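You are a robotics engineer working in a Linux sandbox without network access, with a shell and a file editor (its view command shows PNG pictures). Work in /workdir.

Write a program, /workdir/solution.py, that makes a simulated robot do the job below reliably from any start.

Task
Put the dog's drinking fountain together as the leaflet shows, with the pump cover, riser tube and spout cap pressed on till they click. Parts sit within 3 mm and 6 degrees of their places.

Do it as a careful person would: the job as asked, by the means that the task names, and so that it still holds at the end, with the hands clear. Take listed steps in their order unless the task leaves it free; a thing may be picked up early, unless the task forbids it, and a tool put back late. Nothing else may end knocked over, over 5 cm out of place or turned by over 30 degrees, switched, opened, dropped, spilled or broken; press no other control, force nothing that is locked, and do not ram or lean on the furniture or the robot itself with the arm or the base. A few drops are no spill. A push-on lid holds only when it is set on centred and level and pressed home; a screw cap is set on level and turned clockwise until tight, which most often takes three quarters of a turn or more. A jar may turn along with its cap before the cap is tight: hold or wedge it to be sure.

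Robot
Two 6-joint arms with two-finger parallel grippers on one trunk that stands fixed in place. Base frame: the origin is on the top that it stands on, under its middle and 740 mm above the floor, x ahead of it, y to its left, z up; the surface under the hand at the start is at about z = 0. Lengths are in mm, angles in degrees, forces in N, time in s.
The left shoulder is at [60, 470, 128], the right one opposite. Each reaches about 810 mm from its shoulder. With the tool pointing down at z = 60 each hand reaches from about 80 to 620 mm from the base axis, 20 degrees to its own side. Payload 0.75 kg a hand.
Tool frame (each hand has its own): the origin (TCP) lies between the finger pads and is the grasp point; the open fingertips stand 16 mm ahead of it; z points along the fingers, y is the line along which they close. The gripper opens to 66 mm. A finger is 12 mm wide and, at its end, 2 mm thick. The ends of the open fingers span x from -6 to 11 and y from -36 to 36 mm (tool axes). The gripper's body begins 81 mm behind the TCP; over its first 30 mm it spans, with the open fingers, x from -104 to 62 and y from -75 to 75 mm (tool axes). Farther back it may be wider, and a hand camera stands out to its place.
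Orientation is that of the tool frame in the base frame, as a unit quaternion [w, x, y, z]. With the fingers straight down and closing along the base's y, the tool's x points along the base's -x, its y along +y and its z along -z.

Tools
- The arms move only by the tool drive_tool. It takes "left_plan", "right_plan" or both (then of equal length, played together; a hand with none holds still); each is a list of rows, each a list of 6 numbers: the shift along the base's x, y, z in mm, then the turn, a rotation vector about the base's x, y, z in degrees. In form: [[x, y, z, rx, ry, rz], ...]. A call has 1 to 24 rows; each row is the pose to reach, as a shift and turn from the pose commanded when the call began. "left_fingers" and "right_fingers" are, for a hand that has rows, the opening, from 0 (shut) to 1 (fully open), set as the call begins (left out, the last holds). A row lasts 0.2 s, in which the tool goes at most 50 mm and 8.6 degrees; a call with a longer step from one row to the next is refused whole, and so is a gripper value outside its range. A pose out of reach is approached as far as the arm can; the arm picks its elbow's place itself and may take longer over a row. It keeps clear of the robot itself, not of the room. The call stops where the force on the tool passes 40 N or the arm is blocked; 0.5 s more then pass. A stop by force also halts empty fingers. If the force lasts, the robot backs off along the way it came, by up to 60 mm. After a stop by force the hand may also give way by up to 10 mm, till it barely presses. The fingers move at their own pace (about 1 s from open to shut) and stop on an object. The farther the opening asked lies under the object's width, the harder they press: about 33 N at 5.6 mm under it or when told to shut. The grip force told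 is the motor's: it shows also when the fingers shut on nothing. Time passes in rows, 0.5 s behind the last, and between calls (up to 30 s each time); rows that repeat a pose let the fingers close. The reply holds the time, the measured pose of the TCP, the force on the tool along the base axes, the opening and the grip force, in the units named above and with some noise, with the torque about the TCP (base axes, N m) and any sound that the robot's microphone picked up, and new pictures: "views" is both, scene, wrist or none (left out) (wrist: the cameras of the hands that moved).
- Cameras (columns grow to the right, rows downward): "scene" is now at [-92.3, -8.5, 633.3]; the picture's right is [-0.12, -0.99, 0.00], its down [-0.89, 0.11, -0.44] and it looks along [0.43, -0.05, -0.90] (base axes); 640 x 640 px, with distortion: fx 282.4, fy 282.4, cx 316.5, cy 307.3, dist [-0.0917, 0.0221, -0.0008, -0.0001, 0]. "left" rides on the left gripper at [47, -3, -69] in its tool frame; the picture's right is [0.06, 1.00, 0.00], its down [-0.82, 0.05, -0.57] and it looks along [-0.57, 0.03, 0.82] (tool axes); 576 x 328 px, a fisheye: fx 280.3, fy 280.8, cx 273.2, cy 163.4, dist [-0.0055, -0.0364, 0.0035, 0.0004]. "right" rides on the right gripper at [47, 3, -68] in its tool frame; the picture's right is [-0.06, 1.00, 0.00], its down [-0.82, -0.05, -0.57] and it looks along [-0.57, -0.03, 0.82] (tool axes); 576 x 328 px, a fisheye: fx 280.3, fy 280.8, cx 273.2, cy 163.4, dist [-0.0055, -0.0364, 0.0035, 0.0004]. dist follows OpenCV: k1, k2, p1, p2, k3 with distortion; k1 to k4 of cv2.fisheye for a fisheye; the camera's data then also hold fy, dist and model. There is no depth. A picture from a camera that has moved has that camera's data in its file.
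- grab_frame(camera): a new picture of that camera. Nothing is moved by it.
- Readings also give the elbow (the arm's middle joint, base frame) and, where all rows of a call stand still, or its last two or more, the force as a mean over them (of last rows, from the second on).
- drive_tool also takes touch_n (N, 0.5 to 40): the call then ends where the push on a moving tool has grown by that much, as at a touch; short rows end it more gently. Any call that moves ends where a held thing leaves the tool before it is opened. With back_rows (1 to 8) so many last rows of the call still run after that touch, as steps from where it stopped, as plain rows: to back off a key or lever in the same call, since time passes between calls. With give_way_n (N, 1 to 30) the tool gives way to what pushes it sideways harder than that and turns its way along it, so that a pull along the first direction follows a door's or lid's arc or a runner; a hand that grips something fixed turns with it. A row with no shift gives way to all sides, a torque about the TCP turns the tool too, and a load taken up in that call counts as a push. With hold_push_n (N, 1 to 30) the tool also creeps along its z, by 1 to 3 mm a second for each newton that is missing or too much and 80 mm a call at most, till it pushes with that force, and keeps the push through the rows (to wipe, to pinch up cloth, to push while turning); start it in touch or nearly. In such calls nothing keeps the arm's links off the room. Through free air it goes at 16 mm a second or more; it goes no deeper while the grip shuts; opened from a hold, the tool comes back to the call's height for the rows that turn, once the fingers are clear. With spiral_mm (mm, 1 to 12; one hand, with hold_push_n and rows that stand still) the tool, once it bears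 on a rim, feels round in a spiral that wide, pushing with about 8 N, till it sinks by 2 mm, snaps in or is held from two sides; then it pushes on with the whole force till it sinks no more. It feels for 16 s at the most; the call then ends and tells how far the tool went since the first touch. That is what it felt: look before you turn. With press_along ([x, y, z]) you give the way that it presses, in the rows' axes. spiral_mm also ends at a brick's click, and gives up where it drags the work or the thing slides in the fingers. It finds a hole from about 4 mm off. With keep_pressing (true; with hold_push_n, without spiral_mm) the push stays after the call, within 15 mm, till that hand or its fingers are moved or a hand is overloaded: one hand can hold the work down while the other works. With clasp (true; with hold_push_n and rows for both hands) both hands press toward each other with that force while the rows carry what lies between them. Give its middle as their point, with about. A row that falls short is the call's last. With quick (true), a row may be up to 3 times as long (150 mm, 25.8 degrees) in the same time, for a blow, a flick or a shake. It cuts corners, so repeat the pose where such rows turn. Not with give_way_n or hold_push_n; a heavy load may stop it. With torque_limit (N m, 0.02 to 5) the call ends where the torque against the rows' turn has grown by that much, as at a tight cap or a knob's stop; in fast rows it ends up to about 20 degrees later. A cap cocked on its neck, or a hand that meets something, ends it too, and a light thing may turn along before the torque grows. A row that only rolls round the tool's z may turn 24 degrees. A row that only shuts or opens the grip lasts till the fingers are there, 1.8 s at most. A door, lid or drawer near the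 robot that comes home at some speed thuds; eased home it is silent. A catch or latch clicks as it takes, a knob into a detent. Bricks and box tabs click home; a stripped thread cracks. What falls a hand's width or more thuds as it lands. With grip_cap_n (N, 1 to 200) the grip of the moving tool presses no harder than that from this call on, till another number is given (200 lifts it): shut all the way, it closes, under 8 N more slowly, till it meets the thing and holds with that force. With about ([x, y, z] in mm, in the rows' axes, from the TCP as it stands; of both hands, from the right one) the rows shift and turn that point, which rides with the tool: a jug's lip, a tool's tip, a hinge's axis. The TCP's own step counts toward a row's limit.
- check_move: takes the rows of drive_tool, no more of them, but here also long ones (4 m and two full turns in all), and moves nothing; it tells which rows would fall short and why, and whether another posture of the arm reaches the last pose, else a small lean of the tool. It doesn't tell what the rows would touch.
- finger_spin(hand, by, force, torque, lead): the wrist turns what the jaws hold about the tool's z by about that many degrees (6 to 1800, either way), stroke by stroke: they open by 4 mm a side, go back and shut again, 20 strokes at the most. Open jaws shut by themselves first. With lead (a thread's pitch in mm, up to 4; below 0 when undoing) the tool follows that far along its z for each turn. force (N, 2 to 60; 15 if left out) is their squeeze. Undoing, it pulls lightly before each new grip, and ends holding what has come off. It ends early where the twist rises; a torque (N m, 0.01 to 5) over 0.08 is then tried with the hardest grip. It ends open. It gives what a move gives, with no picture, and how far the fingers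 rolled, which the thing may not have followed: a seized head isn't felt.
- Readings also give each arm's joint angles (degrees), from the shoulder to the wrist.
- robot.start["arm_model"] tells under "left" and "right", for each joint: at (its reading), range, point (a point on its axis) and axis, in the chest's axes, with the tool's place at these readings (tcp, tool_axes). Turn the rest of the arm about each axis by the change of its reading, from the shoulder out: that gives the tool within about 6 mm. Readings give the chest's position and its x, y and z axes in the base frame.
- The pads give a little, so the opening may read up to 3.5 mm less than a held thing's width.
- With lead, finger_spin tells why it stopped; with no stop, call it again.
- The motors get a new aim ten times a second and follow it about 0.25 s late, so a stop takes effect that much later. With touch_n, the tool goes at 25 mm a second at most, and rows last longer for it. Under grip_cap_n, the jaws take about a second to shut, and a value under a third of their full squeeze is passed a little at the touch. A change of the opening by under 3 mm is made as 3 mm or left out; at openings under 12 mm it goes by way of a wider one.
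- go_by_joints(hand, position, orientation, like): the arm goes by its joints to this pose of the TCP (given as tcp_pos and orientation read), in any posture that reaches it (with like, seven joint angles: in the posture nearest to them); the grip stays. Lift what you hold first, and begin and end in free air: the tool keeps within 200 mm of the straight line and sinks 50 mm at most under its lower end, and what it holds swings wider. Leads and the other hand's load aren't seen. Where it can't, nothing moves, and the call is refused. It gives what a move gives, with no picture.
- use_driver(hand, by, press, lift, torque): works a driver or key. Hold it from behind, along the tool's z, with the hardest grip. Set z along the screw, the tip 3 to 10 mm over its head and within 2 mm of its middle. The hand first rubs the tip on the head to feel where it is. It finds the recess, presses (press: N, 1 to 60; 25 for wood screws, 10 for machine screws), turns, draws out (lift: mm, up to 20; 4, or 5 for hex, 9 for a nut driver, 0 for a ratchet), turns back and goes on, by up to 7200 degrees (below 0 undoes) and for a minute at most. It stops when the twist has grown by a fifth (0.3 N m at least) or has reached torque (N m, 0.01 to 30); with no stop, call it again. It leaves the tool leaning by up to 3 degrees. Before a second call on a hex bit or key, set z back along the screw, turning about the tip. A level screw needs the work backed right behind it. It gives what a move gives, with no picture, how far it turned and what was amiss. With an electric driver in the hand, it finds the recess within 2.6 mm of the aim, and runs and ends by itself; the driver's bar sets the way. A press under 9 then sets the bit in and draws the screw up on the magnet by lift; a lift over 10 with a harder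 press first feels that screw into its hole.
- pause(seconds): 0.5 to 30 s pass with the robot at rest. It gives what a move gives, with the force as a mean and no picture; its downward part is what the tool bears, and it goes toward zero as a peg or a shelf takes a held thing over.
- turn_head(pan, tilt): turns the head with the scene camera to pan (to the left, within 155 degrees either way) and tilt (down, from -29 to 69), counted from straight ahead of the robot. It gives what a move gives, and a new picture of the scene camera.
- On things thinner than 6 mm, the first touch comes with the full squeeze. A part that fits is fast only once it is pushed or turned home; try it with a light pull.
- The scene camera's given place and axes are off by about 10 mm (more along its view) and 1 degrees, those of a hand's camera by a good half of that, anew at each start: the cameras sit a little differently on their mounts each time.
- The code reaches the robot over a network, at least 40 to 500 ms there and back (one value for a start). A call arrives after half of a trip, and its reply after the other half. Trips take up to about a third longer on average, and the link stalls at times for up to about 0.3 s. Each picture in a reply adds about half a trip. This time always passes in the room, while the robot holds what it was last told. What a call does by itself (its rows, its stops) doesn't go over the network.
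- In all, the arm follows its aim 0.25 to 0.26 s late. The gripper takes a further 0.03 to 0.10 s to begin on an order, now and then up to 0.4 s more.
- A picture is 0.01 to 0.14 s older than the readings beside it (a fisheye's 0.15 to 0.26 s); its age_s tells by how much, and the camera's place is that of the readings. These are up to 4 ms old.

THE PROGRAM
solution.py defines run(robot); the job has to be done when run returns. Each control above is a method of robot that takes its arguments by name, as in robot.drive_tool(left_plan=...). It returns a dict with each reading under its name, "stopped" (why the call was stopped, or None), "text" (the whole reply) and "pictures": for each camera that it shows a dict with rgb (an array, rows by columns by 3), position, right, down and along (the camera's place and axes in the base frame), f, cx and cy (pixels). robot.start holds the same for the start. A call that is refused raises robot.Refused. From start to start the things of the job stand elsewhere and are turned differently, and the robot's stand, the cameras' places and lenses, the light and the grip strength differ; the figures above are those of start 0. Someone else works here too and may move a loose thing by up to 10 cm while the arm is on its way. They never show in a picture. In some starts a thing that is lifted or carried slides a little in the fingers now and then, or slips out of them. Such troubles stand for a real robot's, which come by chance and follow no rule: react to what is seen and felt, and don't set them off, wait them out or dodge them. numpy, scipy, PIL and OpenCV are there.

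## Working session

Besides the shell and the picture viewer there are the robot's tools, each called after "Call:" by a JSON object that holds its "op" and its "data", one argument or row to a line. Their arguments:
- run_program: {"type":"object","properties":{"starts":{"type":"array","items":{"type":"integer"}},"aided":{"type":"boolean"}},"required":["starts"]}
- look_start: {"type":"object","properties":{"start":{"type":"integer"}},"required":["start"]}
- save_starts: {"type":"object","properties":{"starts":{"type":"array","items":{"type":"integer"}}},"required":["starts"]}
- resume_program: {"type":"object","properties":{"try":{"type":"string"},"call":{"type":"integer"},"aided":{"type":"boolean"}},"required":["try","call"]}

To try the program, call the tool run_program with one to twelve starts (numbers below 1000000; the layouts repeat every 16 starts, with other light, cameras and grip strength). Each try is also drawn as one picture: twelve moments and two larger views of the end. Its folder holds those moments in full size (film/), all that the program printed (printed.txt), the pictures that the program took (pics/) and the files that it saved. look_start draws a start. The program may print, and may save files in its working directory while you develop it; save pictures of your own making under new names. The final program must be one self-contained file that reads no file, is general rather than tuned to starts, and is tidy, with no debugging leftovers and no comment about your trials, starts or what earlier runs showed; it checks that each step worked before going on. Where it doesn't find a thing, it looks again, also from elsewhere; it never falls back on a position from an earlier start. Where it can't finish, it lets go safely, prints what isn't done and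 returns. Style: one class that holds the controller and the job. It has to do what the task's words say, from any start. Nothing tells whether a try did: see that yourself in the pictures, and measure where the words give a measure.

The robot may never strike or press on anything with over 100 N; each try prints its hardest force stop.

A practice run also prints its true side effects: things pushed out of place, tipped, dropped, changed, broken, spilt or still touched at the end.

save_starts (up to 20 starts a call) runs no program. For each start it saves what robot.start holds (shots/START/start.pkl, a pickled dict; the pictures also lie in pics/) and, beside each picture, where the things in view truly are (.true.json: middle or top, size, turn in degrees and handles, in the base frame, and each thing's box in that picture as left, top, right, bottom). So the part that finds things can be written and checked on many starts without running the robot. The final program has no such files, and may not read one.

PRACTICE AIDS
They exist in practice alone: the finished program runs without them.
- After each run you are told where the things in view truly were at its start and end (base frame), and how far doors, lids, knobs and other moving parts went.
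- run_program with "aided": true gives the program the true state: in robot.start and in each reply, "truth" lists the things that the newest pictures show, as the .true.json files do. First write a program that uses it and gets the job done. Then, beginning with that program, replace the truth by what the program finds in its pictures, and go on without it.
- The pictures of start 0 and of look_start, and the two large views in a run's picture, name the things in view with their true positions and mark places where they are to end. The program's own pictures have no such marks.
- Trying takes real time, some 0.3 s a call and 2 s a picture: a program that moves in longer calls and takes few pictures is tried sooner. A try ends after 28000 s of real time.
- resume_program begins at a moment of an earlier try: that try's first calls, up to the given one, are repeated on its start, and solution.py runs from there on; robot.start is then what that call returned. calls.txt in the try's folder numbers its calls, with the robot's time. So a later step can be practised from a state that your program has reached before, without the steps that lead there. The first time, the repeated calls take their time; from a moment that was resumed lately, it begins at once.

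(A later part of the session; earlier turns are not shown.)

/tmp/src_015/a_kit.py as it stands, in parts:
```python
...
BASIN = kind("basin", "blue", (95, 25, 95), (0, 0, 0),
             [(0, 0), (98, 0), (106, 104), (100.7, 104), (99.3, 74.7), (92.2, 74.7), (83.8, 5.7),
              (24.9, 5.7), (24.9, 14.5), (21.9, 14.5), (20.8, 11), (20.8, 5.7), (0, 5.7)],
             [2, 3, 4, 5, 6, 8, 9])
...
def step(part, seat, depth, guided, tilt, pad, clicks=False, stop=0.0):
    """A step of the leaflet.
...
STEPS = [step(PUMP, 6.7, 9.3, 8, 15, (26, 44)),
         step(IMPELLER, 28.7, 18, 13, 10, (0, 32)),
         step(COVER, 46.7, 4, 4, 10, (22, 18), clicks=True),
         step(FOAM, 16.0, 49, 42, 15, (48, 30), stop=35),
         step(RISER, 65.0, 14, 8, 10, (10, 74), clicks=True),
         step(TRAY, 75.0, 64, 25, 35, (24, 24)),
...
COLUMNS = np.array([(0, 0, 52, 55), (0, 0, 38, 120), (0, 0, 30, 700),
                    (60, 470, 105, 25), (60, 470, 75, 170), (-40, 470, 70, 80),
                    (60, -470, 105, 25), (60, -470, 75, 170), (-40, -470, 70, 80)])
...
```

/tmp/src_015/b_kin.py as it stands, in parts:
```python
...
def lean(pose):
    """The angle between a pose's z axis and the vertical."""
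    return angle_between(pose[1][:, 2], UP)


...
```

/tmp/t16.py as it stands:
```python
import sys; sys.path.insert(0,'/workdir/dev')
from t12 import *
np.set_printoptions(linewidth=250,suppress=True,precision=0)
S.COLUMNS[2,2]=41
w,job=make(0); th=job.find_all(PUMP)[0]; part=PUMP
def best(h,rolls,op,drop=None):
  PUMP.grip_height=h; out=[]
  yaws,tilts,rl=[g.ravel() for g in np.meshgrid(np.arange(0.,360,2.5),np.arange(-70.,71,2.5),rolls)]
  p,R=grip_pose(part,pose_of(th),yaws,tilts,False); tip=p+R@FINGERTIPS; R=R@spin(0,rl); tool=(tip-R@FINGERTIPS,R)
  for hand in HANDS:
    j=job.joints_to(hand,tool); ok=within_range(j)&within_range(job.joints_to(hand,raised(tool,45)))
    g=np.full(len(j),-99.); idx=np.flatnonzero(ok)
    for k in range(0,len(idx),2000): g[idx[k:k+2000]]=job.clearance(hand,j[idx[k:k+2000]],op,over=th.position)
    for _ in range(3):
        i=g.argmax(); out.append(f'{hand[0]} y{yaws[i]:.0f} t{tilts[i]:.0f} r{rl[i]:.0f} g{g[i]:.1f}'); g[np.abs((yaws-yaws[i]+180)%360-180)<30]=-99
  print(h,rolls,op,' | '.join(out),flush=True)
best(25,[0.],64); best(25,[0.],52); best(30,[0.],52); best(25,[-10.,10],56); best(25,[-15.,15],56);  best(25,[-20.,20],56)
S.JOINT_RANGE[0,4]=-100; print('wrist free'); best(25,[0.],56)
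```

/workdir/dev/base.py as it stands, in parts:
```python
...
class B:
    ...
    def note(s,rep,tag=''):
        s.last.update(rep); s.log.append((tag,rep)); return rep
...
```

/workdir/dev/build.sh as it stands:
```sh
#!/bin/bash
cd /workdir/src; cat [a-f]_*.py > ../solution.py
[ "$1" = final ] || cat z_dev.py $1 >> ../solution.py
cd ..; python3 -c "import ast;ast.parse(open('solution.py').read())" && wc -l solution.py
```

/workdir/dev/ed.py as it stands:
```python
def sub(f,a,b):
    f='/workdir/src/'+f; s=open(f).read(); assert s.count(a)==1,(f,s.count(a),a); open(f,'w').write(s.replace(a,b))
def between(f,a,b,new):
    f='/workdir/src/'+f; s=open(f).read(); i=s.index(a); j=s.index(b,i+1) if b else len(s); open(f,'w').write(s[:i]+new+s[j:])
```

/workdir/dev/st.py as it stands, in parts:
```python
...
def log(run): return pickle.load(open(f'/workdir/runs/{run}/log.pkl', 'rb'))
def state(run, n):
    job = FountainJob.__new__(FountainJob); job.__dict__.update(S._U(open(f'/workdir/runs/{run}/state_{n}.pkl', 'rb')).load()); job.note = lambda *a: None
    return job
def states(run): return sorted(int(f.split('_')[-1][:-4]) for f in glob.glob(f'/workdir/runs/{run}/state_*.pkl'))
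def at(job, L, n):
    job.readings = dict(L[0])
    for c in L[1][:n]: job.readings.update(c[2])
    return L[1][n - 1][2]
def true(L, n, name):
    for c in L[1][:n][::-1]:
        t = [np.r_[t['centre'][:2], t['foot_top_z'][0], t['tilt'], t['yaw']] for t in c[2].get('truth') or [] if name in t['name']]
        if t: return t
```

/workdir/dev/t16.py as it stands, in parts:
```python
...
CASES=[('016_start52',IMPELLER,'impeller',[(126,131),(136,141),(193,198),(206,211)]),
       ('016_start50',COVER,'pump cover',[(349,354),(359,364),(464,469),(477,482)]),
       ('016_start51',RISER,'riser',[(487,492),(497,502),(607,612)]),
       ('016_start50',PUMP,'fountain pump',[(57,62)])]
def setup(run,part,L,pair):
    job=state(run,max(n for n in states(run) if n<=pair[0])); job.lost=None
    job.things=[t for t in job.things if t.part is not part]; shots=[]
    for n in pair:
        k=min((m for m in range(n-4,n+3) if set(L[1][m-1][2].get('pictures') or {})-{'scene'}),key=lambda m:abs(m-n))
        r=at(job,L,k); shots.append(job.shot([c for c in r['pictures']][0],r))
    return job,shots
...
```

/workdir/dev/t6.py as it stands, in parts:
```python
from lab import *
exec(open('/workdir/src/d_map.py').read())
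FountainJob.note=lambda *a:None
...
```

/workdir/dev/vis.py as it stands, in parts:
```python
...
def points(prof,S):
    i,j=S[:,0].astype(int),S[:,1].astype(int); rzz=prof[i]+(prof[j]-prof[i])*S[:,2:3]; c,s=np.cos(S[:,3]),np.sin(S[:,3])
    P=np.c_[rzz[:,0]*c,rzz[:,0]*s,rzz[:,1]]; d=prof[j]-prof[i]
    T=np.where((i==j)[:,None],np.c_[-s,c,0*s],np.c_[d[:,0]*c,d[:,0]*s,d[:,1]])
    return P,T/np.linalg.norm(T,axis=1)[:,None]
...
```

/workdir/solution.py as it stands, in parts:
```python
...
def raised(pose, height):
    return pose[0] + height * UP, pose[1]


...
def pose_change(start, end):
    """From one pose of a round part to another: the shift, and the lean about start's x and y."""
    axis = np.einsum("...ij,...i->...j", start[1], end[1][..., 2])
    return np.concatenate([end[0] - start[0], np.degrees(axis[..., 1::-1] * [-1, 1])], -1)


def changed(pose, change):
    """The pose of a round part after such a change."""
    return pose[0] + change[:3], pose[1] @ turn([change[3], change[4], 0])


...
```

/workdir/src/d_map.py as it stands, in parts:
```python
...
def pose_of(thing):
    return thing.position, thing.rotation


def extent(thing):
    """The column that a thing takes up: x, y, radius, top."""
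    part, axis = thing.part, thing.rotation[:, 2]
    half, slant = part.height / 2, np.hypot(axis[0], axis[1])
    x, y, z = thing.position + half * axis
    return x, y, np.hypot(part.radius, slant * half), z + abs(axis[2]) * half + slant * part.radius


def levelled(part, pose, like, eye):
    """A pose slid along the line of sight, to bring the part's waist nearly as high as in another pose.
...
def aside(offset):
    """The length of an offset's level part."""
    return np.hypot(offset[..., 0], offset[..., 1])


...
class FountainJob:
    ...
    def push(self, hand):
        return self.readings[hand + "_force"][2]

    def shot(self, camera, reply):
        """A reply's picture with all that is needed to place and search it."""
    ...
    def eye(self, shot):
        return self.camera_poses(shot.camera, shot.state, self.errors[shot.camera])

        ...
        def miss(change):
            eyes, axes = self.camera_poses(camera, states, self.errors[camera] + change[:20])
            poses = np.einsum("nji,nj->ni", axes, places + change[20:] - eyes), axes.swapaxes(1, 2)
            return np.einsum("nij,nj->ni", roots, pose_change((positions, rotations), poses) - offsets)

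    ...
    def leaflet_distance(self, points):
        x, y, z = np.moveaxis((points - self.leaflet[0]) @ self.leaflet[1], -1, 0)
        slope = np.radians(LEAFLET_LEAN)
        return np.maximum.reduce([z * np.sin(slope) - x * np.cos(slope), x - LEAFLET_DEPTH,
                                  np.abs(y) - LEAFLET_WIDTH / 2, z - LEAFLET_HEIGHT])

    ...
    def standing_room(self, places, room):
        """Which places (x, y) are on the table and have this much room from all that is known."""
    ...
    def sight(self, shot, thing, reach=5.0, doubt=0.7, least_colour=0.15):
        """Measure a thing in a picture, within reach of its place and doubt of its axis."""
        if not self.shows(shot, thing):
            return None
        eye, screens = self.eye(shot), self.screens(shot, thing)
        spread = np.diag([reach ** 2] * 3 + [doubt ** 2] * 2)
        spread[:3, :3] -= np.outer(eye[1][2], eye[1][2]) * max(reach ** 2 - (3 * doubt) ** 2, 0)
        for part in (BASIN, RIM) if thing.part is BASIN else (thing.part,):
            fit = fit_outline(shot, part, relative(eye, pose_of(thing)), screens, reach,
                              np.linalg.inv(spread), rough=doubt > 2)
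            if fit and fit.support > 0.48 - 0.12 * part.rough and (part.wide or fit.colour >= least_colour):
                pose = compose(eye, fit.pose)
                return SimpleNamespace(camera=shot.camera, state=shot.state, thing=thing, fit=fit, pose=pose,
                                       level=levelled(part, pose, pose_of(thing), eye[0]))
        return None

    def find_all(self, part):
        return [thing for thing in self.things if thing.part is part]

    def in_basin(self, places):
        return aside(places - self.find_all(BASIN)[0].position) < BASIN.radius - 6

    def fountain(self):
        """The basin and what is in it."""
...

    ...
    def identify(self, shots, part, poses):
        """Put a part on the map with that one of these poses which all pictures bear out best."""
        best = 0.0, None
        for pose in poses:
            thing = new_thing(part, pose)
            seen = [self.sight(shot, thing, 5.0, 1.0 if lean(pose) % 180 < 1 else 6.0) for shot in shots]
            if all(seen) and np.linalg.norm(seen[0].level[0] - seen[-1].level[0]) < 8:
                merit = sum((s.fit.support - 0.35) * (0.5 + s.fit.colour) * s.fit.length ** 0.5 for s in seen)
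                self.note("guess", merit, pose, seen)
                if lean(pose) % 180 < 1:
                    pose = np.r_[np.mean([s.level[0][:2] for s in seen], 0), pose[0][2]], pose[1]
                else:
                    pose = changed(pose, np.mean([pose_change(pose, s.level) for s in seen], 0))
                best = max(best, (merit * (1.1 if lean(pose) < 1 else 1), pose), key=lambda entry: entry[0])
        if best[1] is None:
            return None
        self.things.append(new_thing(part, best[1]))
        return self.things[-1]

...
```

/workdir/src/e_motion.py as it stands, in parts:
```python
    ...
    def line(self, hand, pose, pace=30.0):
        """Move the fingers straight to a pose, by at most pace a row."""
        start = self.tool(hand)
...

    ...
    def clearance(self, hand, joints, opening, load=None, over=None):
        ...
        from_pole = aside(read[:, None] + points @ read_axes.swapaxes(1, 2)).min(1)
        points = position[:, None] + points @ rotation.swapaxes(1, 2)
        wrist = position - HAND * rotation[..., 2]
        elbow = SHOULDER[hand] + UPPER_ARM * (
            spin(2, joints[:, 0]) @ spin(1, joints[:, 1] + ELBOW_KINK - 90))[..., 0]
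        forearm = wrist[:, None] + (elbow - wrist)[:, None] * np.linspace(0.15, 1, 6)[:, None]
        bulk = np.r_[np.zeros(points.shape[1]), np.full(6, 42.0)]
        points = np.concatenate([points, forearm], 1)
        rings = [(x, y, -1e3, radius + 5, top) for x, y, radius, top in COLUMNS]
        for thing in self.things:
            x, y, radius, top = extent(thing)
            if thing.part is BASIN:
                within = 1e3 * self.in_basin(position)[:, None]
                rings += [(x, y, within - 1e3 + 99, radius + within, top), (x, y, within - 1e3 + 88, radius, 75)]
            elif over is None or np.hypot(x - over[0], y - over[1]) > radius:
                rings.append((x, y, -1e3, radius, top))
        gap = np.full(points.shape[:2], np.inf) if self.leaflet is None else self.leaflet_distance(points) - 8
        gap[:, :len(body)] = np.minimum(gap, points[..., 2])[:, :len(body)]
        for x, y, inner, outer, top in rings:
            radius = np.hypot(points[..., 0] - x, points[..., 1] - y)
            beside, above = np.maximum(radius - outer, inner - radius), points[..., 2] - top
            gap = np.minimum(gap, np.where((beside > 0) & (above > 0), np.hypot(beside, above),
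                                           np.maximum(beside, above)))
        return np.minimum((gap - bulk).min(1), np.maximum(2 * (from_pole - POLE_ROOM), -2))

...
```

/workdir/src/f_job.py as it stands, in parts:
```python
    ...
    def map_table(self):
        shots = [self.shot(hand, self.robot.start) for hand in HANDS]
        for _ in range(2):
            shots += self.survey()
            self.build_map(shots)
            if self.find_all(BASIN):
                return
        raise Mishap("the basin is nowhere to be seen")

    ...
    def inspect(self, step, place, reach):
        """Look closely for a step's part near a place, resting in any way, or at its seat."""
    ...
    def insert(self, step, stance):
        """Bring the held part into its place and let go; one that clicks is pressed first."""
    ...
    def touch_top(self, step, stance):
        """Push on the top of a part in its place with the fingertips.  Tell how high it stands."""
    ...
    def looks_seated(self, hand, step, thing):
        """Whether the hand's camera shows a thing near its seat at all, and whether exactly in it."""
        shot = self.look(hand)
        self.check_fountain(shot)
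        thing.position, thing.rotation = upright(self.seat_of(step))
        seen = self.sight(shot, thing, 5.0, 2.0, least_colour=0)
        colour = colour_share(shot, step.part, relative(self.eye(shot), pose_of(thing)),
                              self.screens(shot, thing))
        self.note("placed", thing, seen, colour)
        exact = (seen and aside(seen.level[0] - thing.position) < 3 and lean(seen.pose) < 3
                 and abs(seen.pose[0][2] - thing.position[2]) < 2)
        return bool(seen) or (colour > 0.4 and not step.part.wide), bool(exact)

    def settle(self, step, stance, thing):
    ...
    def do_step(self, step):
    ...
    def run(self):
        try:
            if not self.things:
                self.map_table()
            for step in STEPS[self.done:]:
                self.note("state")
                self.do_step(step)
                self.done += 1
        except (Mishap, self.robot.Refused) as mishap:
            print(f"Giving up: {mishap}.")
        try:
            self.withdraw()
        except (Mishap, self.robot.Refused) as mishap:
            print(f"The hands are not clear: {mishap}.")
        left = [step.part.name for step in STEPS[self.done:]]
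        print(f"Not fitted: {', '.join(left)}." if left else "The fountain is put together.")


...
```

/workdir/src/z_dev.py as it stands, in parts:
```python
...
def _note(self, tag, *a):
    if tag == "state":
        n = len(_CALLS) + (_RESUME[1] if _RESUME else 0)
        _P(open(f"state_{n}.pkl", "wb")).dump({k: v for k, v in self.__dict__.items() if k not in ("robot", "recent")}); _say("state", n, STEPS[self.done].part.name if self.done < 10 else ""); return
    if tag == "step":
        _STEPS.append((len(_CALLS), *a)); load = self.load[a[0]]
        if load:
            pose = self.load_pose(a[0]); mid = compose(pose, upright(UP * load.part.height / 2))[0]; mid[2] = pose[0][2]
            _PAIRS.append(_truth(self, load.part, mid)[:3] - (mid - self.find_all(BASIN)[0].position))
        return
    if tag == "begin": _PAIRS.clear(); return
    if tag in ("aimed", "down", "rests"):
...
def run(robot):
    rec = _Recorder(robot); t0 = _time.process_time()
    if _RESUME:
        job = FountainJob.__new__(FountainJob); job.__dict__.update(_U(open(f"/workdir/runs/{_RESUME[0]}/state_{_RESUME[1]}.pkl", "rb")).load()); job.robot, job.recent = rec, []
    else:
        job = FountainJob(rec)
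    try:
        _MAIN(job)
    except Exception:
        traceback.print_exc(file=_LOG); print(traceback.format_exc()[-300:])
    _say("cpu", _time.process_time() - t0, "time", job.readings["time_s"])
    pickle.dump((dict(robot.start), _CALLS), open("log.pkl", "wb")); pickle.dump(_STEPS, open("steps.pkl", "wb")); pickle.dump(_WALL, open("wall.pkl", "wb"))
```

```bash
cd /workdir && cat dev/st.py && python3 - <<'E'
import sys; sys.path.insert(0,'dev')
from ed import *
sub('d_map.py','''            if fit and fit.support > 0.48 - 0.12 * part.rough and (part.wide or fit.colour >= least_colour):
''','''            if not fit or fit.support < 0.48 - 0.12 * part.rough:
                continue
            # Other parts hide the colour of a wide one, and so does the basin's shade.
            if part.wide or fit.colour >= least_colour or fit.support > 0.72:
''')
sub('d_map.py','''            if all(seen) and np.linalg.norm(seen[0].level[0] - seen[-1].level[0]) < 8:
                merit''','''            if not all(seen) or (part.wide and max(s.fit.colour for s in seen) < 0.25):
                continue
            if np.linalg.norm(seen[0].level[0] - seen[-1].level[0]) < 8:
                merit''')
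sub('f_job.py','''        exact = (seen and aside(seen.level[0] - thing.position) < 3 and lean(seen.pose) < 3
                 and abs(seen.pose[0][2] - thing.position[2]) < 2)
        return bool(seen) or (colour > 0.4 and not step.part.wide), bool(exact)
''','''        if seen is None or (step.part.wide and colour < 0.2):
            return colour > 0.4 and not step.part.wide, False
        return True, (aside(seen.level[0] - thing.position) < 3 and lean(seen.pose) < 3
                      and abs(seen.pose[0][2] - thing.position[2]) < 2)
''')
E
grep -h "placed" runs/01[345]_start*/mylog.txt runs/016_*/mylog.txt | grep -E "tray|lid" | cut -c1-170
```

```text
"""Helpers: load a run's log and states with the current solution's code."""
import sys, os, pickle, glob, numpy as np
os.chdir('/tmp'); sys.path.insert(0, '/workdir'); sys.path.insert(0, '/workdir/dev')
import solution as S
from solution import *
def log(run): return pickle.load(open(f'/workdir/runs/{run}/log.pkl', 'rb'))
def state(run, n):
    job = FountainJob.__new__(FountainJob); job.__dict__.update(S._U(open(f'/workdir/runs/{run}/state_{n}.pkl', 'rb')).load()); job.note = lambda *a: None
    return job
def states(run): return sorted(int(f.split('_')[-1][:-4]) for f in glob.glob(f'/workdir/runs/{run}/state_*.pkl'))
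def at(job, L, n):
    job.readings = dict(L[0])
    for c in L[1][:n]: job.readings.update(c[2])
    return L[1][n - 1][2]
def true(L, n, name):
    for c in L[1][:n][::-1]:
        t = [np.r_[t['centre'][:2], t['foot_top_z'][0], t['tilt'], t['yaw']] for t in c[2].get('truth') or [] if name in t['name']]
        if t: return t
[320] placed filter tray [-1.4  0.8  0.7] true [-1. -0. -0.  0.]
[468] placed steel lid [-0.5 -0.6  0.9] true [ 1.   0.  -0.3  0. ]
[318] placed filter tray [-0.3  0.7  0.3] true [ 1. -1. -0.  0.]
[441] placed steel lid [-0.2 -0.2  1.2] true [-0.   1.  -0.3  0. ]
[351] placed filter tray [-0.8  0.6  0.3] lean 0.39 sup 0.74 col 0.74 true [-1.  0.  0.  0.]
[506] placed steel lid [-0.  -0.2  1.4] lean 0.37 sup 0.89 col 1.0 true [ 1.   0.  -0.3  0. ]
[431] placed filter tray [-0.4  0.6  0.4] lean 0.2 sup 0.88 col 0.62 true [0. 0. 0. 0.]
[549] placed steel lid [0.3 0.5 1.4] lean 0.45 sup 0.79 col 1.0 true [ 0.   1.  -0.3  0. ]
[443] placed filter tray [-0.2  0.4  0.7] lean 0.14 sup 0.93 col 0.62 true [0. 0. 0. 0.]
[569] placed steel lid [0.3 0.3 1.2] lean 0.3 sup 0.88 col 0.94 true [ 1.   1.  -0.3  0. ]
[326] placed filter tray [-1.1  0.6  0.2] lean 0.09 sup 0.89 col 0.5 true [-1.  0.  0.  0.]
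[440] placed steel lid [ 0.2 -0.4  1.3] lean 0.47 sup 0.87 col 1.0 true [ 1.   0.  -0.3  0. ]
[327] placed filter tray [-0.7 -0.2 -0.7] lean 0.99 sup 0.86 col 0.73 true [0. 0. 0. 0.]
[449] placed steel lid [-0.2 -0.7  0.7] lean 0.35 sup 0.8 col 1.0 true [ 1.  -1.  -0.3  0. ]
[411] placed filter tray [-0.1 -0.   1.1] lean 0.18 sup 0.89 col 0.59 true [ 1. -1.  0.  0.]
[573] placed steel lid [-0.1 -0.6  1.1] lean 0.31 sup 0.94 col 1.0 true [ 0.   1.  -0.3  0. ]
[361] placed filter tray [-0.1  0.4  0.7] lean 0.06 sup 0.91 col 0.83 true [-1.  1.  0.  0.]
[485] placed steel lid [-0.4  0.1  1. ] lean 0.19 sup 0.92 col 1.0 true [ 0.   1.  -0.3  0. ]
[915] placed filter tray [-0.8  0.   0.5] lean 0.06 sup 0.83 col 0.62 true [0. 0. 0. 0.]
[1041] placed steel lid [ 0.  -0.5  1.2] lean 0.37 sup 0.88 col 1.0 true [ 0.   1.  -0.3  0. ]
[360] placed filter tray [ 0.6  0.3 -4.1] lean 0.95 sup 0.6 col 0.0 true [-82. 199. -75.   0.]
[383] placed filter tray [-1.9 -3.  -8.3] lean 2.86 sup 0.81 col 0.0 true [-82. 199. -75.   0.]
```

```bash
cd /workdir && dev/build.sh && cat > /tmp/t17.py <<'E'
import sys; sys.path.insert(0,'/workdir/dev')
from t16 import *
for run,part,name,pairs in CASES:
    L=log(run)
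    for pair in pairs:
        job,shots=setup(run,part,L,pair); t=true(L,pair[1],name)[0]; b=job.find_all(BASIN)[0].position; tb=true(L,pair[1],'basin')[0]; mid=np.r_[t[:2]-tb[:2]+b[:2],0]
        step=[s for s in STEPS if s.part is part][0]
        job.look_at=lambda *a,**k: shots; job.recent=[]
        th=job.inspect(step,b,84)
        print(run,pair,'true',mid[:2],t[2:4],'found',th and ((th.position+th.rotation[:,2]*part.height/2).round(),round(lean(pose_of(th)))),flush=True)
E
time python3 /tmp/t17.py
```

```text
1965 solution.py
016_start52 (126, 131) true [ 233.  -145.5] [  7. 180.] found None
016_start52 (136, 141) true [ 233.  -145.5] [  7. 180.] found None
016_start52 (193, 198) true [ 233.  -145.5] [  7. 180.] found None
016_start52 (206, 211) true [ 233.  -145.5] [  7. 180.] found None
016_start50 (349, 354) true [ 368.4 -147.3] [ -9. 137.] found (array([ 368., -148.,   21.]), 138)
016_start50 (359, 364) true [ 368.4 -147.3] [ -9. 137.] found (array([ 368., -149.,   21.]), 138)
016_start50 (464, 469) true [ 368.4 -147.3] [ -9. 137.] found (array([ 368., -149.,   21.]), 138)
016_start50 (477, 482) true [ 368.4 -147.3] [ -9. 137.] found (array([ 368., -148.,   21.]), 138)
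016_start51 (487, 492) true [349.4 -31.7] [ 65. 180.] found (array([348., -33., 102.]), 0)
016_start51 (497, 502) true [349.4 -31.7] [ 65. 180.] found (array([348., -33., 102.]), 0)
016_start51 (607, 612) true [349.4 -31.7] [ 65. 180.] found (array([347., -34., 109.]), 0)
016_start50 (57, 62) true [ 331.7 -157.2] [ 0. 90.] found (array([ 331., -159.,   26.]), 89)
real	0m41.703s
user	0m45.210s
sys	0m1.583s
```

```bash
cd /workdir && cat > /tmp/t18.py <<'E'
import sys; sys.path.insert(0,'/workdir/dev')
from t16 import *
def reds(rgb):
    s=cv2.GaussianBlur(rgb.astype(np.float32),(0,0),0.9)
    warm=np.log((s[...,0]+8)/(s[...,1]+8)); cool=np.log((s[...,2]+8)/(s[...,1]+8))
    old=(warm>0.5)&(cool>-0.33)
    new=old|((s[...,0]>1.7*s[...,1]+1.5)&(cool>-0.1)&(s[...,0]>s[...,2]+1))
    return old,new
tiles=[]
def tile(rgb,op):
    old,new=reds(rgb); im=(255*(rgb/255.)**0.45).astype(np.uint8); im[new&~old&(op>0)]=(0,255,0); im[old&(op>0)]=(255,0,255); return im
run,part,name,pairs=CASES[0]; L=log(run)
for pair in pairs[:2]:
    job,shots=setup(run,part,L,pair)
    for s in shots: tiles.append(tile(s.rgb,s.open))
for run in ('015_start37','015_start43','015_start45','015_start48'):
    L=log(run); st=states(run); job=state(run,st[1])
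    ks=[m for m in range(st[1],st[2]+1) if set(L[1][m-1][2].get('pictures') or {})-{'scene'}]
    for k in ks[-2:]:
        r=at(job,L,k); s=job.shot([c for c in r['pictures']][0],r); tiles.append(tile(s.rgb,s.open))
im=np.vstack([np.hstack(tiles[i:i+3]) for i in range(0,12,3)])
cv2.imwrite('/tmp/red.png',im[...,::-1])
E
python3 /tmp/t18.py
```

```text
(no output)
```

View /tmp/red.png

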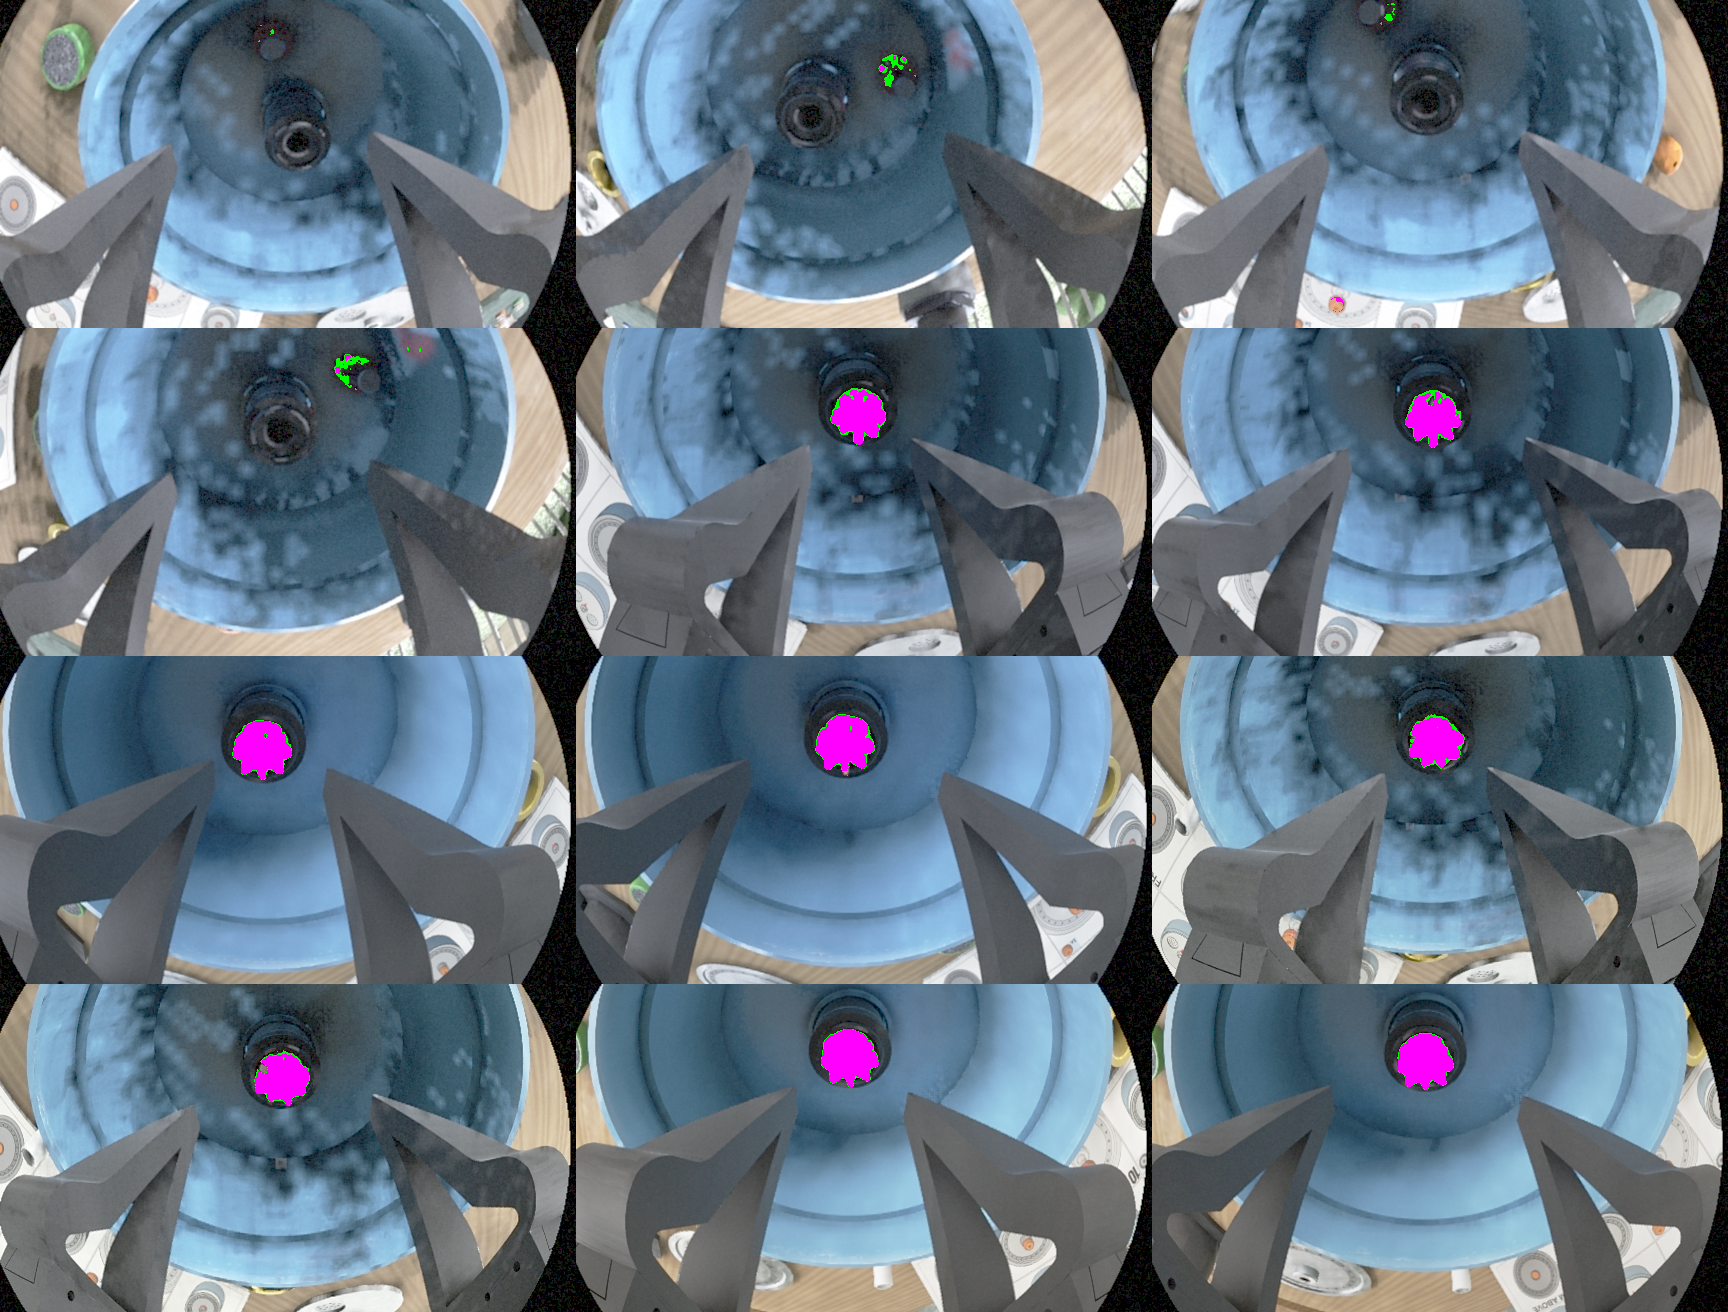

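```bash
cd /workdir && grep -v 'self.note(' src/[a-f]_*.py | awk -F: '{l=$0; sub(/^[^:]*:/,"",l); if (length(l)>108) print length(l), $0}' | cut -c1-200; python3 -m pyflakes --version; python3 -m pycodestyle --version; python3 --version; grep -n "self.note(" src/[a-f]_*.py | wc -l
```

```text
110 src/a_kit.py:POCKET_HOLES = np.array([(radius * np.cos(a), radius * np.sin(a), 0) for radius, count in ((8, 6), (16.8, 12))
109 src/d_map.py:                return SimpleNamespace(camera=shot.camera, state=shot.state, thing=thing, fit=fit, pose=pose,
110 src/d_map.py:                merit = sum((s.fit.support - 0.35) * (0.5 + s.fit.colour) * s.fit.length ** 0.5 for s in seen)
113 src/e_motion.py:                rings += [(x, y, within - 1e3 + 99, radius + within, top), (x, y, within - 1e3 + 88, radius, 75)]
110 src/e_motion.py:        gap = np.full(points.shape[:2], np.inf) if self.leaflet is None else self.leaflet_distance(points) - 8
109 src/e_motion.py:            done = self.line(hand, raised(now, pose[0][2] + 8 - now[0][2]), 15) and self.line(hand, pose, 10)
115 src/e_motion.py:        places = places[self.standing_room(places, room + 14) & (np.abs(places[:, 1]) < 480) & (places[:, 0] > 30)]
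110 src/f_job.py:        """Measure the fountain from above with an empty hand.  Give the picture, if it shows the fountain."""
109 src/f_job.py:        """Stop pushing, open the fingers and lift the hand clear.  Tell in what pose the part was let go."""
110 src/f_job.py:        """Set the held part on the table.  One that doesn't stand upright may roll: it is looked for anew."""
112 src/f_job.py:            if self.miss(hand, pose, foot)[2] > min(step.guided - 0.5, step.stop + 5.5) and self.push(hand) > 7:
113 src/f_job.py:            return exact or (self.touch_top(step, stance) < 3 and self.looks_seated(stance.hand, step, thing)[0])
Python 3.13.15
21
python3.13: No module named pyflakes
python3.13: No module named pycodestyle
```

```bash
cd /workdir && cat dev/play.py | head -80; ls /tmp/*.txt /tmp/play | head -60
```

```text
"""play.py LAYOUT SEED [trouble ...]: run solution.py in the offline world.
troubles: move:part:dist[:pitch[:height]]  slip:part:phase:pitch  slide:part:mm:deg  basin:part:dist  hard:part:N"""
import sys, os, time; os.environ['OMP_NUM_THREADS'] = os.environ['OPENBLAS_NUM_THREADS'] = '1'; sys.path.insert(0, '/workdir/dev')
tag = '_'.join(sys.argv[1:]).replace(':', '-'); d = f'/tmp/play/{tag}'; os.makedirs(d, exist_ok=True); os.chdir(d); open('mylog.txt', 'w')
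from world import *
cv2.setNumThreads(1)
S = load_solution(os.environ.get('SOL', '/workdir/solution.py')); todo = [t.split(':') for t in sys.argv[3:]]; P = lambda n: getattr(S, n.upper())
def trouble(w, h):
    a = w.arm[h]; T = w.tool(h); b = w.get(S.BASIN)[0]
    for t in list(todo):
        k, part, v = t[0], P(t[1]), t[2:]; mine = [u for u in w.get(part) if not u.engaged]; held = a.held is not None and a.held.part is part
        if k == 'neck' and held and a.held.pos[2] > float(v[2]):
            todo.remove(t); a.rel = (a.rel[0] - a.rel[1][:, 2] * float(v[0]), a.rel[1]); a.op = float(v[1]); w.say(f'NECK {part.name}')
        if k == 'hard': todo.remove(t); w.get(part)[0].need = float(v[0])
        if k == 'move' and w.n > 30 and not a.held and a.op < 66.5 and mine and w.seat(mine[0])[1] is not None:
            u = min(mine, key=lambda u: S.aside(u.pos - T[0]))
            if S.aside(u.pos - T[0]) < 40 and T[0][2] < (float(v[2]) if len(v) > 2 else 130): todo.remove(t); w.shove(u, float(v[0]), int(v[1]) if len(v) > 1 else None)
        if k == 'basin' and held and a.held.pos[2] > 100: todo.remove(t); w.shove(b, float(v[0]))
        if k == 'slide' and held and a.held.pos[2] > 90:
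            todo.remove(t); pad = np.array([2.5, 0, 8]); R = S.spin(1, float(v[1])); a.rel = (pad + R @ (a.rel[0] - pad) + [0, 0, float(v[0])], R @ a.rel[1]); w.say(f'SLIDE {part.name}')
        if k == 'slip' and held:
            off = S.aside(a.held.pos - b.pos)
            if {'lift': a.held.pos[2] > 15, 'high': a.held.pos[2] > 100, 'in': off < 55 + 5 * (part is S.FILTER) and a.held.pos[2] > 100, 'seat': off < 3 and not a.held.engaged}[v[0]]:
                todo.remove(t); w.slip(h, int(v[1]) if len(v) > 1 else None, 10 * (v[0] != 'seat'))
w = World(S, int(sys.argv[1]), int(sys.argv[2]), trouble); t0 = time.time()
import io, contextlib; out = io.StringIO()
with contextlib.redirect_stdout(out):
    try: S.run(w)
    except SystemExit as e: print(e)
print(f'{tag}: calls {w.n} wall {time.time() - t0:.0f} unfitted {w.verdict()} unused {todo}'); print('  ' + ' | '.join(w.events)[:900]); print('  ' + out.getvalue().strip().replace('\n', ' | ')[-700:])
/tmp/jobs.txt
/tmp/mylog.txt
/tmp/p1.txt
/tmp/p2.txt

/tmp/play:
0_0
0_1
0_2
0_3
0_4
0_5
0_6
0_7
10_1_slip-tray-in_slip-lid-in_slip-impeller-seat
11_1_basin-impeller-12_basin-riser-7_basin-lid-30_slip-filter-high-180
12_1_slip-foam-in_slip-pump-in-90_slip-cap-in
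1_0
1_1_move-riser-80-90_move-lid-100_move-filter-60
1_1_neck-pump-17-31-18_neck-cover-16-11-100
2_1
2_1_basin-pump-60_basin-tray-80_basin-cap-90
2_2_move-riser-60-90
3_0
3_1
3_1_basin-pump-70
3_2
3_3_move-riser-60-90
4_1
4_1_slip-pump-high-90_slip-cover-lift_slip-tray-high_slip-filter-in
4_4_slip-riser-lift-90_slip-foam-high
5_1_basin-tray-90
5_1_slip-impeller-in-90_slip-foam-high-90_slip-lid-lift_hard-cap-36
6_1_move-impeller-90-180
6_1_move-impeller-94-180_move-tray-80_slide-cap-8-0
6_5_move-riser-60-180
7_1
7_1_basin-lid-60
7_1_slip-riser-in-90_slip-cap-in-180_basin-filter-50
7_6_neck-cover-20-11-22_slip-tray-lift
8_0
8_1_move-pump-30-90_move-cover-70-180_slide-riser-5-12_move-cap-50-90
9_1_basin-cap-80
9_1_slip-cover-in-90_slip-cap-high-90_move-foam-90-180
```

```bash
cd /workdir && python3 - <<'E'
import sys; sys.path.insert(0,'dev')
from ed import *
sub('a_kit.py','''POCKET_HOLES = np.array([(radius * np.cos(a), radius * np.sin(a), 0) for radius, count in ((8, 6), (16.8, 12))
                         for a in np.arange(count) * 2 * np.pi / count])''','''POCKET_HOLES = np.array([(radius * np.cos(a), radius * np.sin(a), 0)
                         for radius, count in ((8, 6), (16.8, 12))
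                         for a in np.arange(count) * 2 * np.pi / count])''')
sub('d_map.py','''                return SimpleNamespace(camera=shot.camera, state=shot.state, thing=thing, fit=fit, pose=pose,
                                       level=levelled(part, pose, pose_of(thing), eye[0]))''','''                return SimpleNamespace(camera=shot.camera, state=shot.state, thing=thing, fit=fit,
                                       pose=pose, level=levelled(part, pose, pose_of(thing), eye[0]))''')
between('d_map.py','''            if not all(seen) or (part.wide and max(''','''        if best[1] is None:
            return None''','''            if (not all(seen) or np.linalg.norm(seen[0].level[0] - seen[-1].level[0]) > 8
                    or (part.wide and max(s.fit.colour for s in seen) < 0.25)):
                continue
            merit = sum((s.fit.support - 0.35) * (0.5 + s.fit.colour) * s.fit.length ** 0.5 for s in seen)
            self.note("guess", merit, pose, seen)
            if lean(pose) % 180 < 1:
                pose = np.r_[np.mean([s.level[0][:2] for s in seen], 0), pose[0][2]], pose[1]
            else:
                pose = changed(pose, np.mean([pose_change(pose, s.level) for s in seen], 0))
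            best = max(best, (merit * (1.1 if lean(pose) < 1 else 1), pose), key=lambda entry: entry[0])
''')
between('e_motion.py','''        rings = [(x, y, -1e3, radius + 5, top)''','''        gap[:, :len(body)] =''','''        rings = [(x, y, -np.inf, radius + 5, top) for x, y, radius, top in COLUMNS]
        for thing in self.things:
            x, y, radius, top = extent(thing)
            if thing.part is BASIN:
                inside = self.in_basin(position)[:, None]
                rings += [(x, y, np.where(inside, 99, -np.inf), np.where(inside, np.inf, radius), top),
                          (x, y, np.where(inside, 88, -np.inf), radius, 75)]
            elif over is None or np.hypot(x - over[0], y - over[1]) > radius:
                rings.append((x, y, -np.inf, radius, top))
        gap = self.leaflet_distance(points) - 8 if self.leaflet else np.full(points.shape[:2], np.inf)
''')
sub('e_motion.py','''            done = self.line(hand, raised(now, pose[0][2] + 8 - now[0][2]), 15) and self.line(hand, pose, 10)
''','''            done = self.line(hand, raised(now, pose[0][2] + 8 - now[0][2]), 15)
            done = done and self.line(hand, pose, 10)
''')
sub('e_motion.py','''        places = places[self.standing_room(places, room + 14) & (np.abs(places[:, 1]) < 480) & (places[:, 0] > 30)]
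''','''        places = places[(places[:, 0] > 30) & (np.abs(places[:, 1]) < 480)]
        places = places[self.standing_room(places, room + 14)]
''')
sub('f_job.py','''"""Measure the fountain from above with an empty hand.  Give the picture, if it shows the fountain."""''','''"""Measure the fountain from above with an empty hand.  Give the picture, if it shows it."""''')
sub('f_job.py','''"""Stop pushing, open the fingers and lift the hand clear.  Tell in what pose the part was let go."""''','''"""Stop pushing, open the fingers and lift the hand clear.  Tell where the part was let go."""''')
sub('f_job.py','''"""Set the held part on the table.  One that doesn't stand upright may roll: it is looked for anew."""''','''"""Set the held part on the table.  Unless upright, it may roll and is looked for anew."""''')
sub('f_job.py','''        for _ in range(2):
            if self.miss(hand, pose, foot)[2] > min(step.guided - 0.5, step.stop + 5.5) and self.push(hand) > 7:
''','''        caught = min(step.guided - 0.5, step.stop + 5.5)
        for _ in range(2):
            if self.miss(hand, pose, foot)[2] > caught and self.push(hand) > 7:
''')
sub('f_job.py','''            return exact or (self.touch_top(step, stance) < 3 and self.looks_seated(stance.hand, step, thing)[0])
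''','''            return exact or (self.touch_top(step, stance) < 3
                             and self.looks_seated(stance.hand, step, thing)[0])
''')
sub('f_job.py','''            if not self.things:
                self.map_table()
            for step in STEPS[self.done:]:
                self.note("state")
                self.do_step(step)
                self.done += 1
''','''            self.map_table()
            while self.done < len(STEPS):
                self.note("state")
                self.do_step(STEPS[self.done])
                self.done += 1
''')
sub('z_dev.py','''job.robot, job.recent = rec, []''','''job.robot, job.recent, job.map_table = rec, [], lambda: None''')
sub('z_dev.py','''if k not in ("robot", "recent")}''','''if k not in ("robot", "recent", "map_table")}''')
E
cat > dev/build.sh <<'E'
#!/bin/bash
cd /workdir/src
if [ "$1" = final ]; then cat [a-f]_*.py | grep -v '^ *self\.note(' > ../solution.py
else cat [a-f]_*.py z_dev.py $1 > ../solution.py; fi
cd ..; python3 -c "import ast;ast.parse(open('solution.py').read())" && wc -l solution.py
E
dev/build.sh final && python3 - <<'E'
import ast,collections,re
src=open('/workdir/solution.py').read(); t=ast.parse(src)
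names=collections.Counter(re.findall(r'[A-Za-z_]\w*',src))
for n in ast.walk(t):
    if isinstance(n,ast.FunctionDef):
        if names[n.name]<2: print('unused def',n.name)
        st={x.id for x in ast.walk(n) if isinstance(x,ast.Name) and isinstance(x.ctx,ast.Store)}|{a.arg for a in n.args.args}
        ld={x.id for x in ast.walk(n) if isinstance(x,ast.Name) and isinstance(x.ctx,ast.Load)}
        if st-ld-{'_','self'}: print(n.name,st-ld)
for n in t.body:
    if isinstance(n,ast.Assign):
        for x in ast.walk(n):
            if isinstance(x,ast.Name) and isinstance(x.ctx,ast.Store) and names[x.id]<2: print('unused',x.id)
print(max(map(len,src.split('\n'))), 'note' in names, names['note'])
print([n.name for n in ast.walk(t) if isinstance(n,ast.FunctionDef) and not ast.get_docstring(n)])
E
dev/build.sh; cat /tmp/jobs.txt
```

```text
1839 solution.py
unused def __init__
108 False 0
['unit', 'compose', 'relative', 'upright', 'raised', 'angle_between', 'heading_of', 'within_range', 'core_points', 'tone_for', 'station', 'given_pose', 'pose_of', 'run', 'seen_from', '__init__', 'read_pose', 'joints', 'tool', 'opening', 'push', 'mask', 'camera_poses', 'eye', 'leaflet_distance', 'find_all', 'in_basin', 'forget', 'load_pose', 'set_fingers', 'look', 'overview', 'park', 'seat_stances', 'map_table', 'look_from_above', 'seat_of', 'pick', 'do_step', 'run', 'miss', 'judge', 'grip', 'hover']
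1970 solution.py
6 1 move:impeller:94:180 move:tray:80 slide:cap:8:0
1 1 move:riser:80:90 move:lid:100 move:filter:60
2 1 basin:pump:60 basin:tray:80 basin:cap:90
4 1 slip:pump:high:90 slip:cover:lift slip:tray:high slip:filter:in
7 1 slip:riser:in:90 slip:cap:in:180 basin:filter:50
10 1 slip:tray:in slip:lid:in slip:impeller:seat
11 1 basin:impeller:12 basin:riser:7 basin:lid:30 slip:filter:high:180
12 1 slip:foam:in slip:pump:in:90 slip:cap:in
```

```bash
cd /workdir && cat > /tmp/jobs.txt <<'E'
0 1
5 2
1 1 move:riser:80:90 move:lid:100 move:filter:60
2 1 basin:pump:60 basin:tray:80 basin:cap:90
4 1 slip:pump:high:90 slip:cover:lift slip:tray:high slip:filter:in
11 1 basin:impeller:12 basin:riser:7 basin:lid:30 slip:filter:high:180
14 3 slip:lid:lift slip:riser:lift slip:cap:lift slip:foam:lift
15 2 move:tray:90 move:cover:80 move:cap:100 move:foam:60
E
cp solution.py /tmp/sol_test.py; time SOL=/tmp/sol_test.py xargs -P2 -L1 python3 dev/play.py < /tmp/jobs.txt
```

```text
5_2: calls 539 wall 35 unfitted [] unused []
  
  The fountain is put together.
0_1: calls 510 wall 37 unfitted [] unused []
  
  The fountain is put together.
2_1_basin-pump-60_basin-tray-80_basin-cap-90: calls 727 wall 63 unfitted ['filter tray', 'carbon filter', 'carbon filter', 'steel lid', 'spout cap'] unused [['basin', 'cap', '90']]
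  [47] SHOVE fountain basin by [-55. -17.   0.] lean 0 | [451] SHOVE fountain basin by [-67.  43.   0.] lean 0
   filter: no free pocket is to be seen in the tray. | Trouble with the carbon filter: no free pocket is to be seen in the tray. | Trouble with the carbon filter: no free pocket is to be seen in the tray. | Trouble with the carbon filter: no free pocket is to be seen in the tray. | Trouble with the carbon filter: no free pocket is to be seen in the tray. | Trouble with the carbon filter: no free pocket is to be seen in the tray. | Trouble with the carbon filter: no free pocket is to be seen in the tray. | Trouble with the carbon filter: no free pocket is to be seen in the tray. | Giving up: the carbon filter could not be fitted. | Not fitted: carbon filter, carbon filter, steel lid, spout cap.
1_1_move-riser-80-90_move-lid-100_move-filter-60: calls 1142 wall 84 unfitted [] unused []
  [300] SHOVE riser tube by [-20. -77.   0.] lean 90 | [889] SHOVE carbon filter by [-17. -58.   0.] lean 0 | [998] SHOVE steel lid by [68. 73.  0.] lean 0
  Trouble with the impeller: the right hand has no clear way. | Trouble with the riser tube: the riser tube is not where it was. | Trouble with the riser tube: the riser tube does not click. | Trouble with the riser tube: the riser tube does not click. | Trouble with the carbon filter: the carbon filter is not where it was. | Trouble with the steel lid: the steel lid is not where it was. | The fountain is put together.
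4_1_slip-pump-high-90_slip-cover-lift_slip-tray-high_slip-filter-in: calls 902 wall 86 unfitted [] unused []
  [46] fountain pump falls 107 | [46] SLIP fountain pump -> [ 461. -186.   20.] lean 90 | [353] pump cover falls 15 | [353] SLIP pump cover -> [276.  83.   0.] lean 0 | [598] filter tray falls 108 | [598] SLIP filter tray -> [450. 246.   0.] lean 0 | [689] carbon filter falls 168 | [689] SLIP carbon filter -> [300. -41.  86.] lean 0
  Trouble with the pump: the pump slipped out of the fingers. | Trouble with the pump: the pump is not where it was. | Trouble with the pump: the pump is not where it was. | Trouble with the pump: the pump is not where it was. | Trouble with the pump cover: the pump cover slipped out of the fingers. | Trouble with the filter tray: the filter tray slipped out of the fingers. | Trouble with the carbon filter: the carbon filter slipped out of the fingers. | The fountain is put together.
11_1_basin-impeller-12_basin-riser-7_basin-lid-30_slip-filter-high-180: calls 1985 wall 129 unfitted ['steel lid', 'spout cap'] unused []
  [85] SHOVE fountain basin by [-6. 10.  0.] lean 0 | [243] SHOVE fountain basin by [ 0. -7.  0.] lean 0 | [340] carbon filter falls 121 | [340] SLIP carbon filter -> [ 134. -315.   18.] lean 180 | [548] SHOVE fountain basin by [-13. -27.   0.] lean 0 | [566] COLLISION of held steel lid by 21 | [826] spout cap falls 12
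  here it was. | Trouble with the spout cap: the spout cap does not click. | Trouble with the spout cap: the spout cap is not where it was. | Trouble with the spout cap: the spout cap does not click. | Trouble with the spout cap: the spout cap does not click. | Trouble with the spout cap: the spout cap is not where it was. | Trouble with the spout cap: the spout cap is not where it was. | Trouble with the spout cap: the spout cap does not click. | Trouble with the spout cap: the spout cap does not click. | Trouble with the spout cap: the spout cap does not click. | Trouble with the spout cap: the spout cap does not click. | Giving up: the spout cap could not be fitted. | Not fitted: spout cap.
14_3_slip-lid-lift_slip-riser-lift_slip-cap-lift_slip-foam-lift: calls 762 wall 64 unfitted [] unused []
  [226] foam sleeve falls 15 | [226] SLIP foam sleeve -> [134.  15.   0.] lean 0 | [327] riser tube falls 17 | [327] SLIP riser tube -> [ 305. -256.    0.] lean 0 | [584] steel lid falls 17 | [584] SLIP steel lid -> [ 295. -457.    0.] lean 0 | [656] spout cap falls 17 | [656] SLIP spout cap -> [ 62. 247.   0.] lean 0
  Trouble with the foam sleeve: the foam sleeve slipped out of the fingers. | Trouble with the riser tube: the riser tube slipped out of the fingers. | Trouble with the riser tube: the riser tube is not where it was. | Trouble with the steel lid: the steel lid slipped out of the fingers. | Trouble with the spout cap: the spout cap slipped out of the fingers. | The fountain is put together.
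15_2_move-tray-90_move-cover-80_move-cap-100_move-foam-60: calls 757 wall 62 unfitted [] unused []
  [166] SHOVE pump cover by [33. 71.  0.] lean 0 | [285] SHOVE foam sleeve by [-35. -49.   0.] lean 0 | [444] SHOVE filter tray by [-87.  14.   0.] lean 0 | [640] SHOVE spout cap by [ 63. -77.   0.] lean 0
  Trouble with the pump cover: the pump cover is not where it was. | Trouble with the foam sleeve: the foam sleeve is not where it was. | Trouble with the filter tray: the filter tray is not where it was. | Trouble with the spout cap: the spout cap is not where it was. | The fountain is put together.
real	5m13.407s
user	9m16.826s
sys	0m4.552s
```

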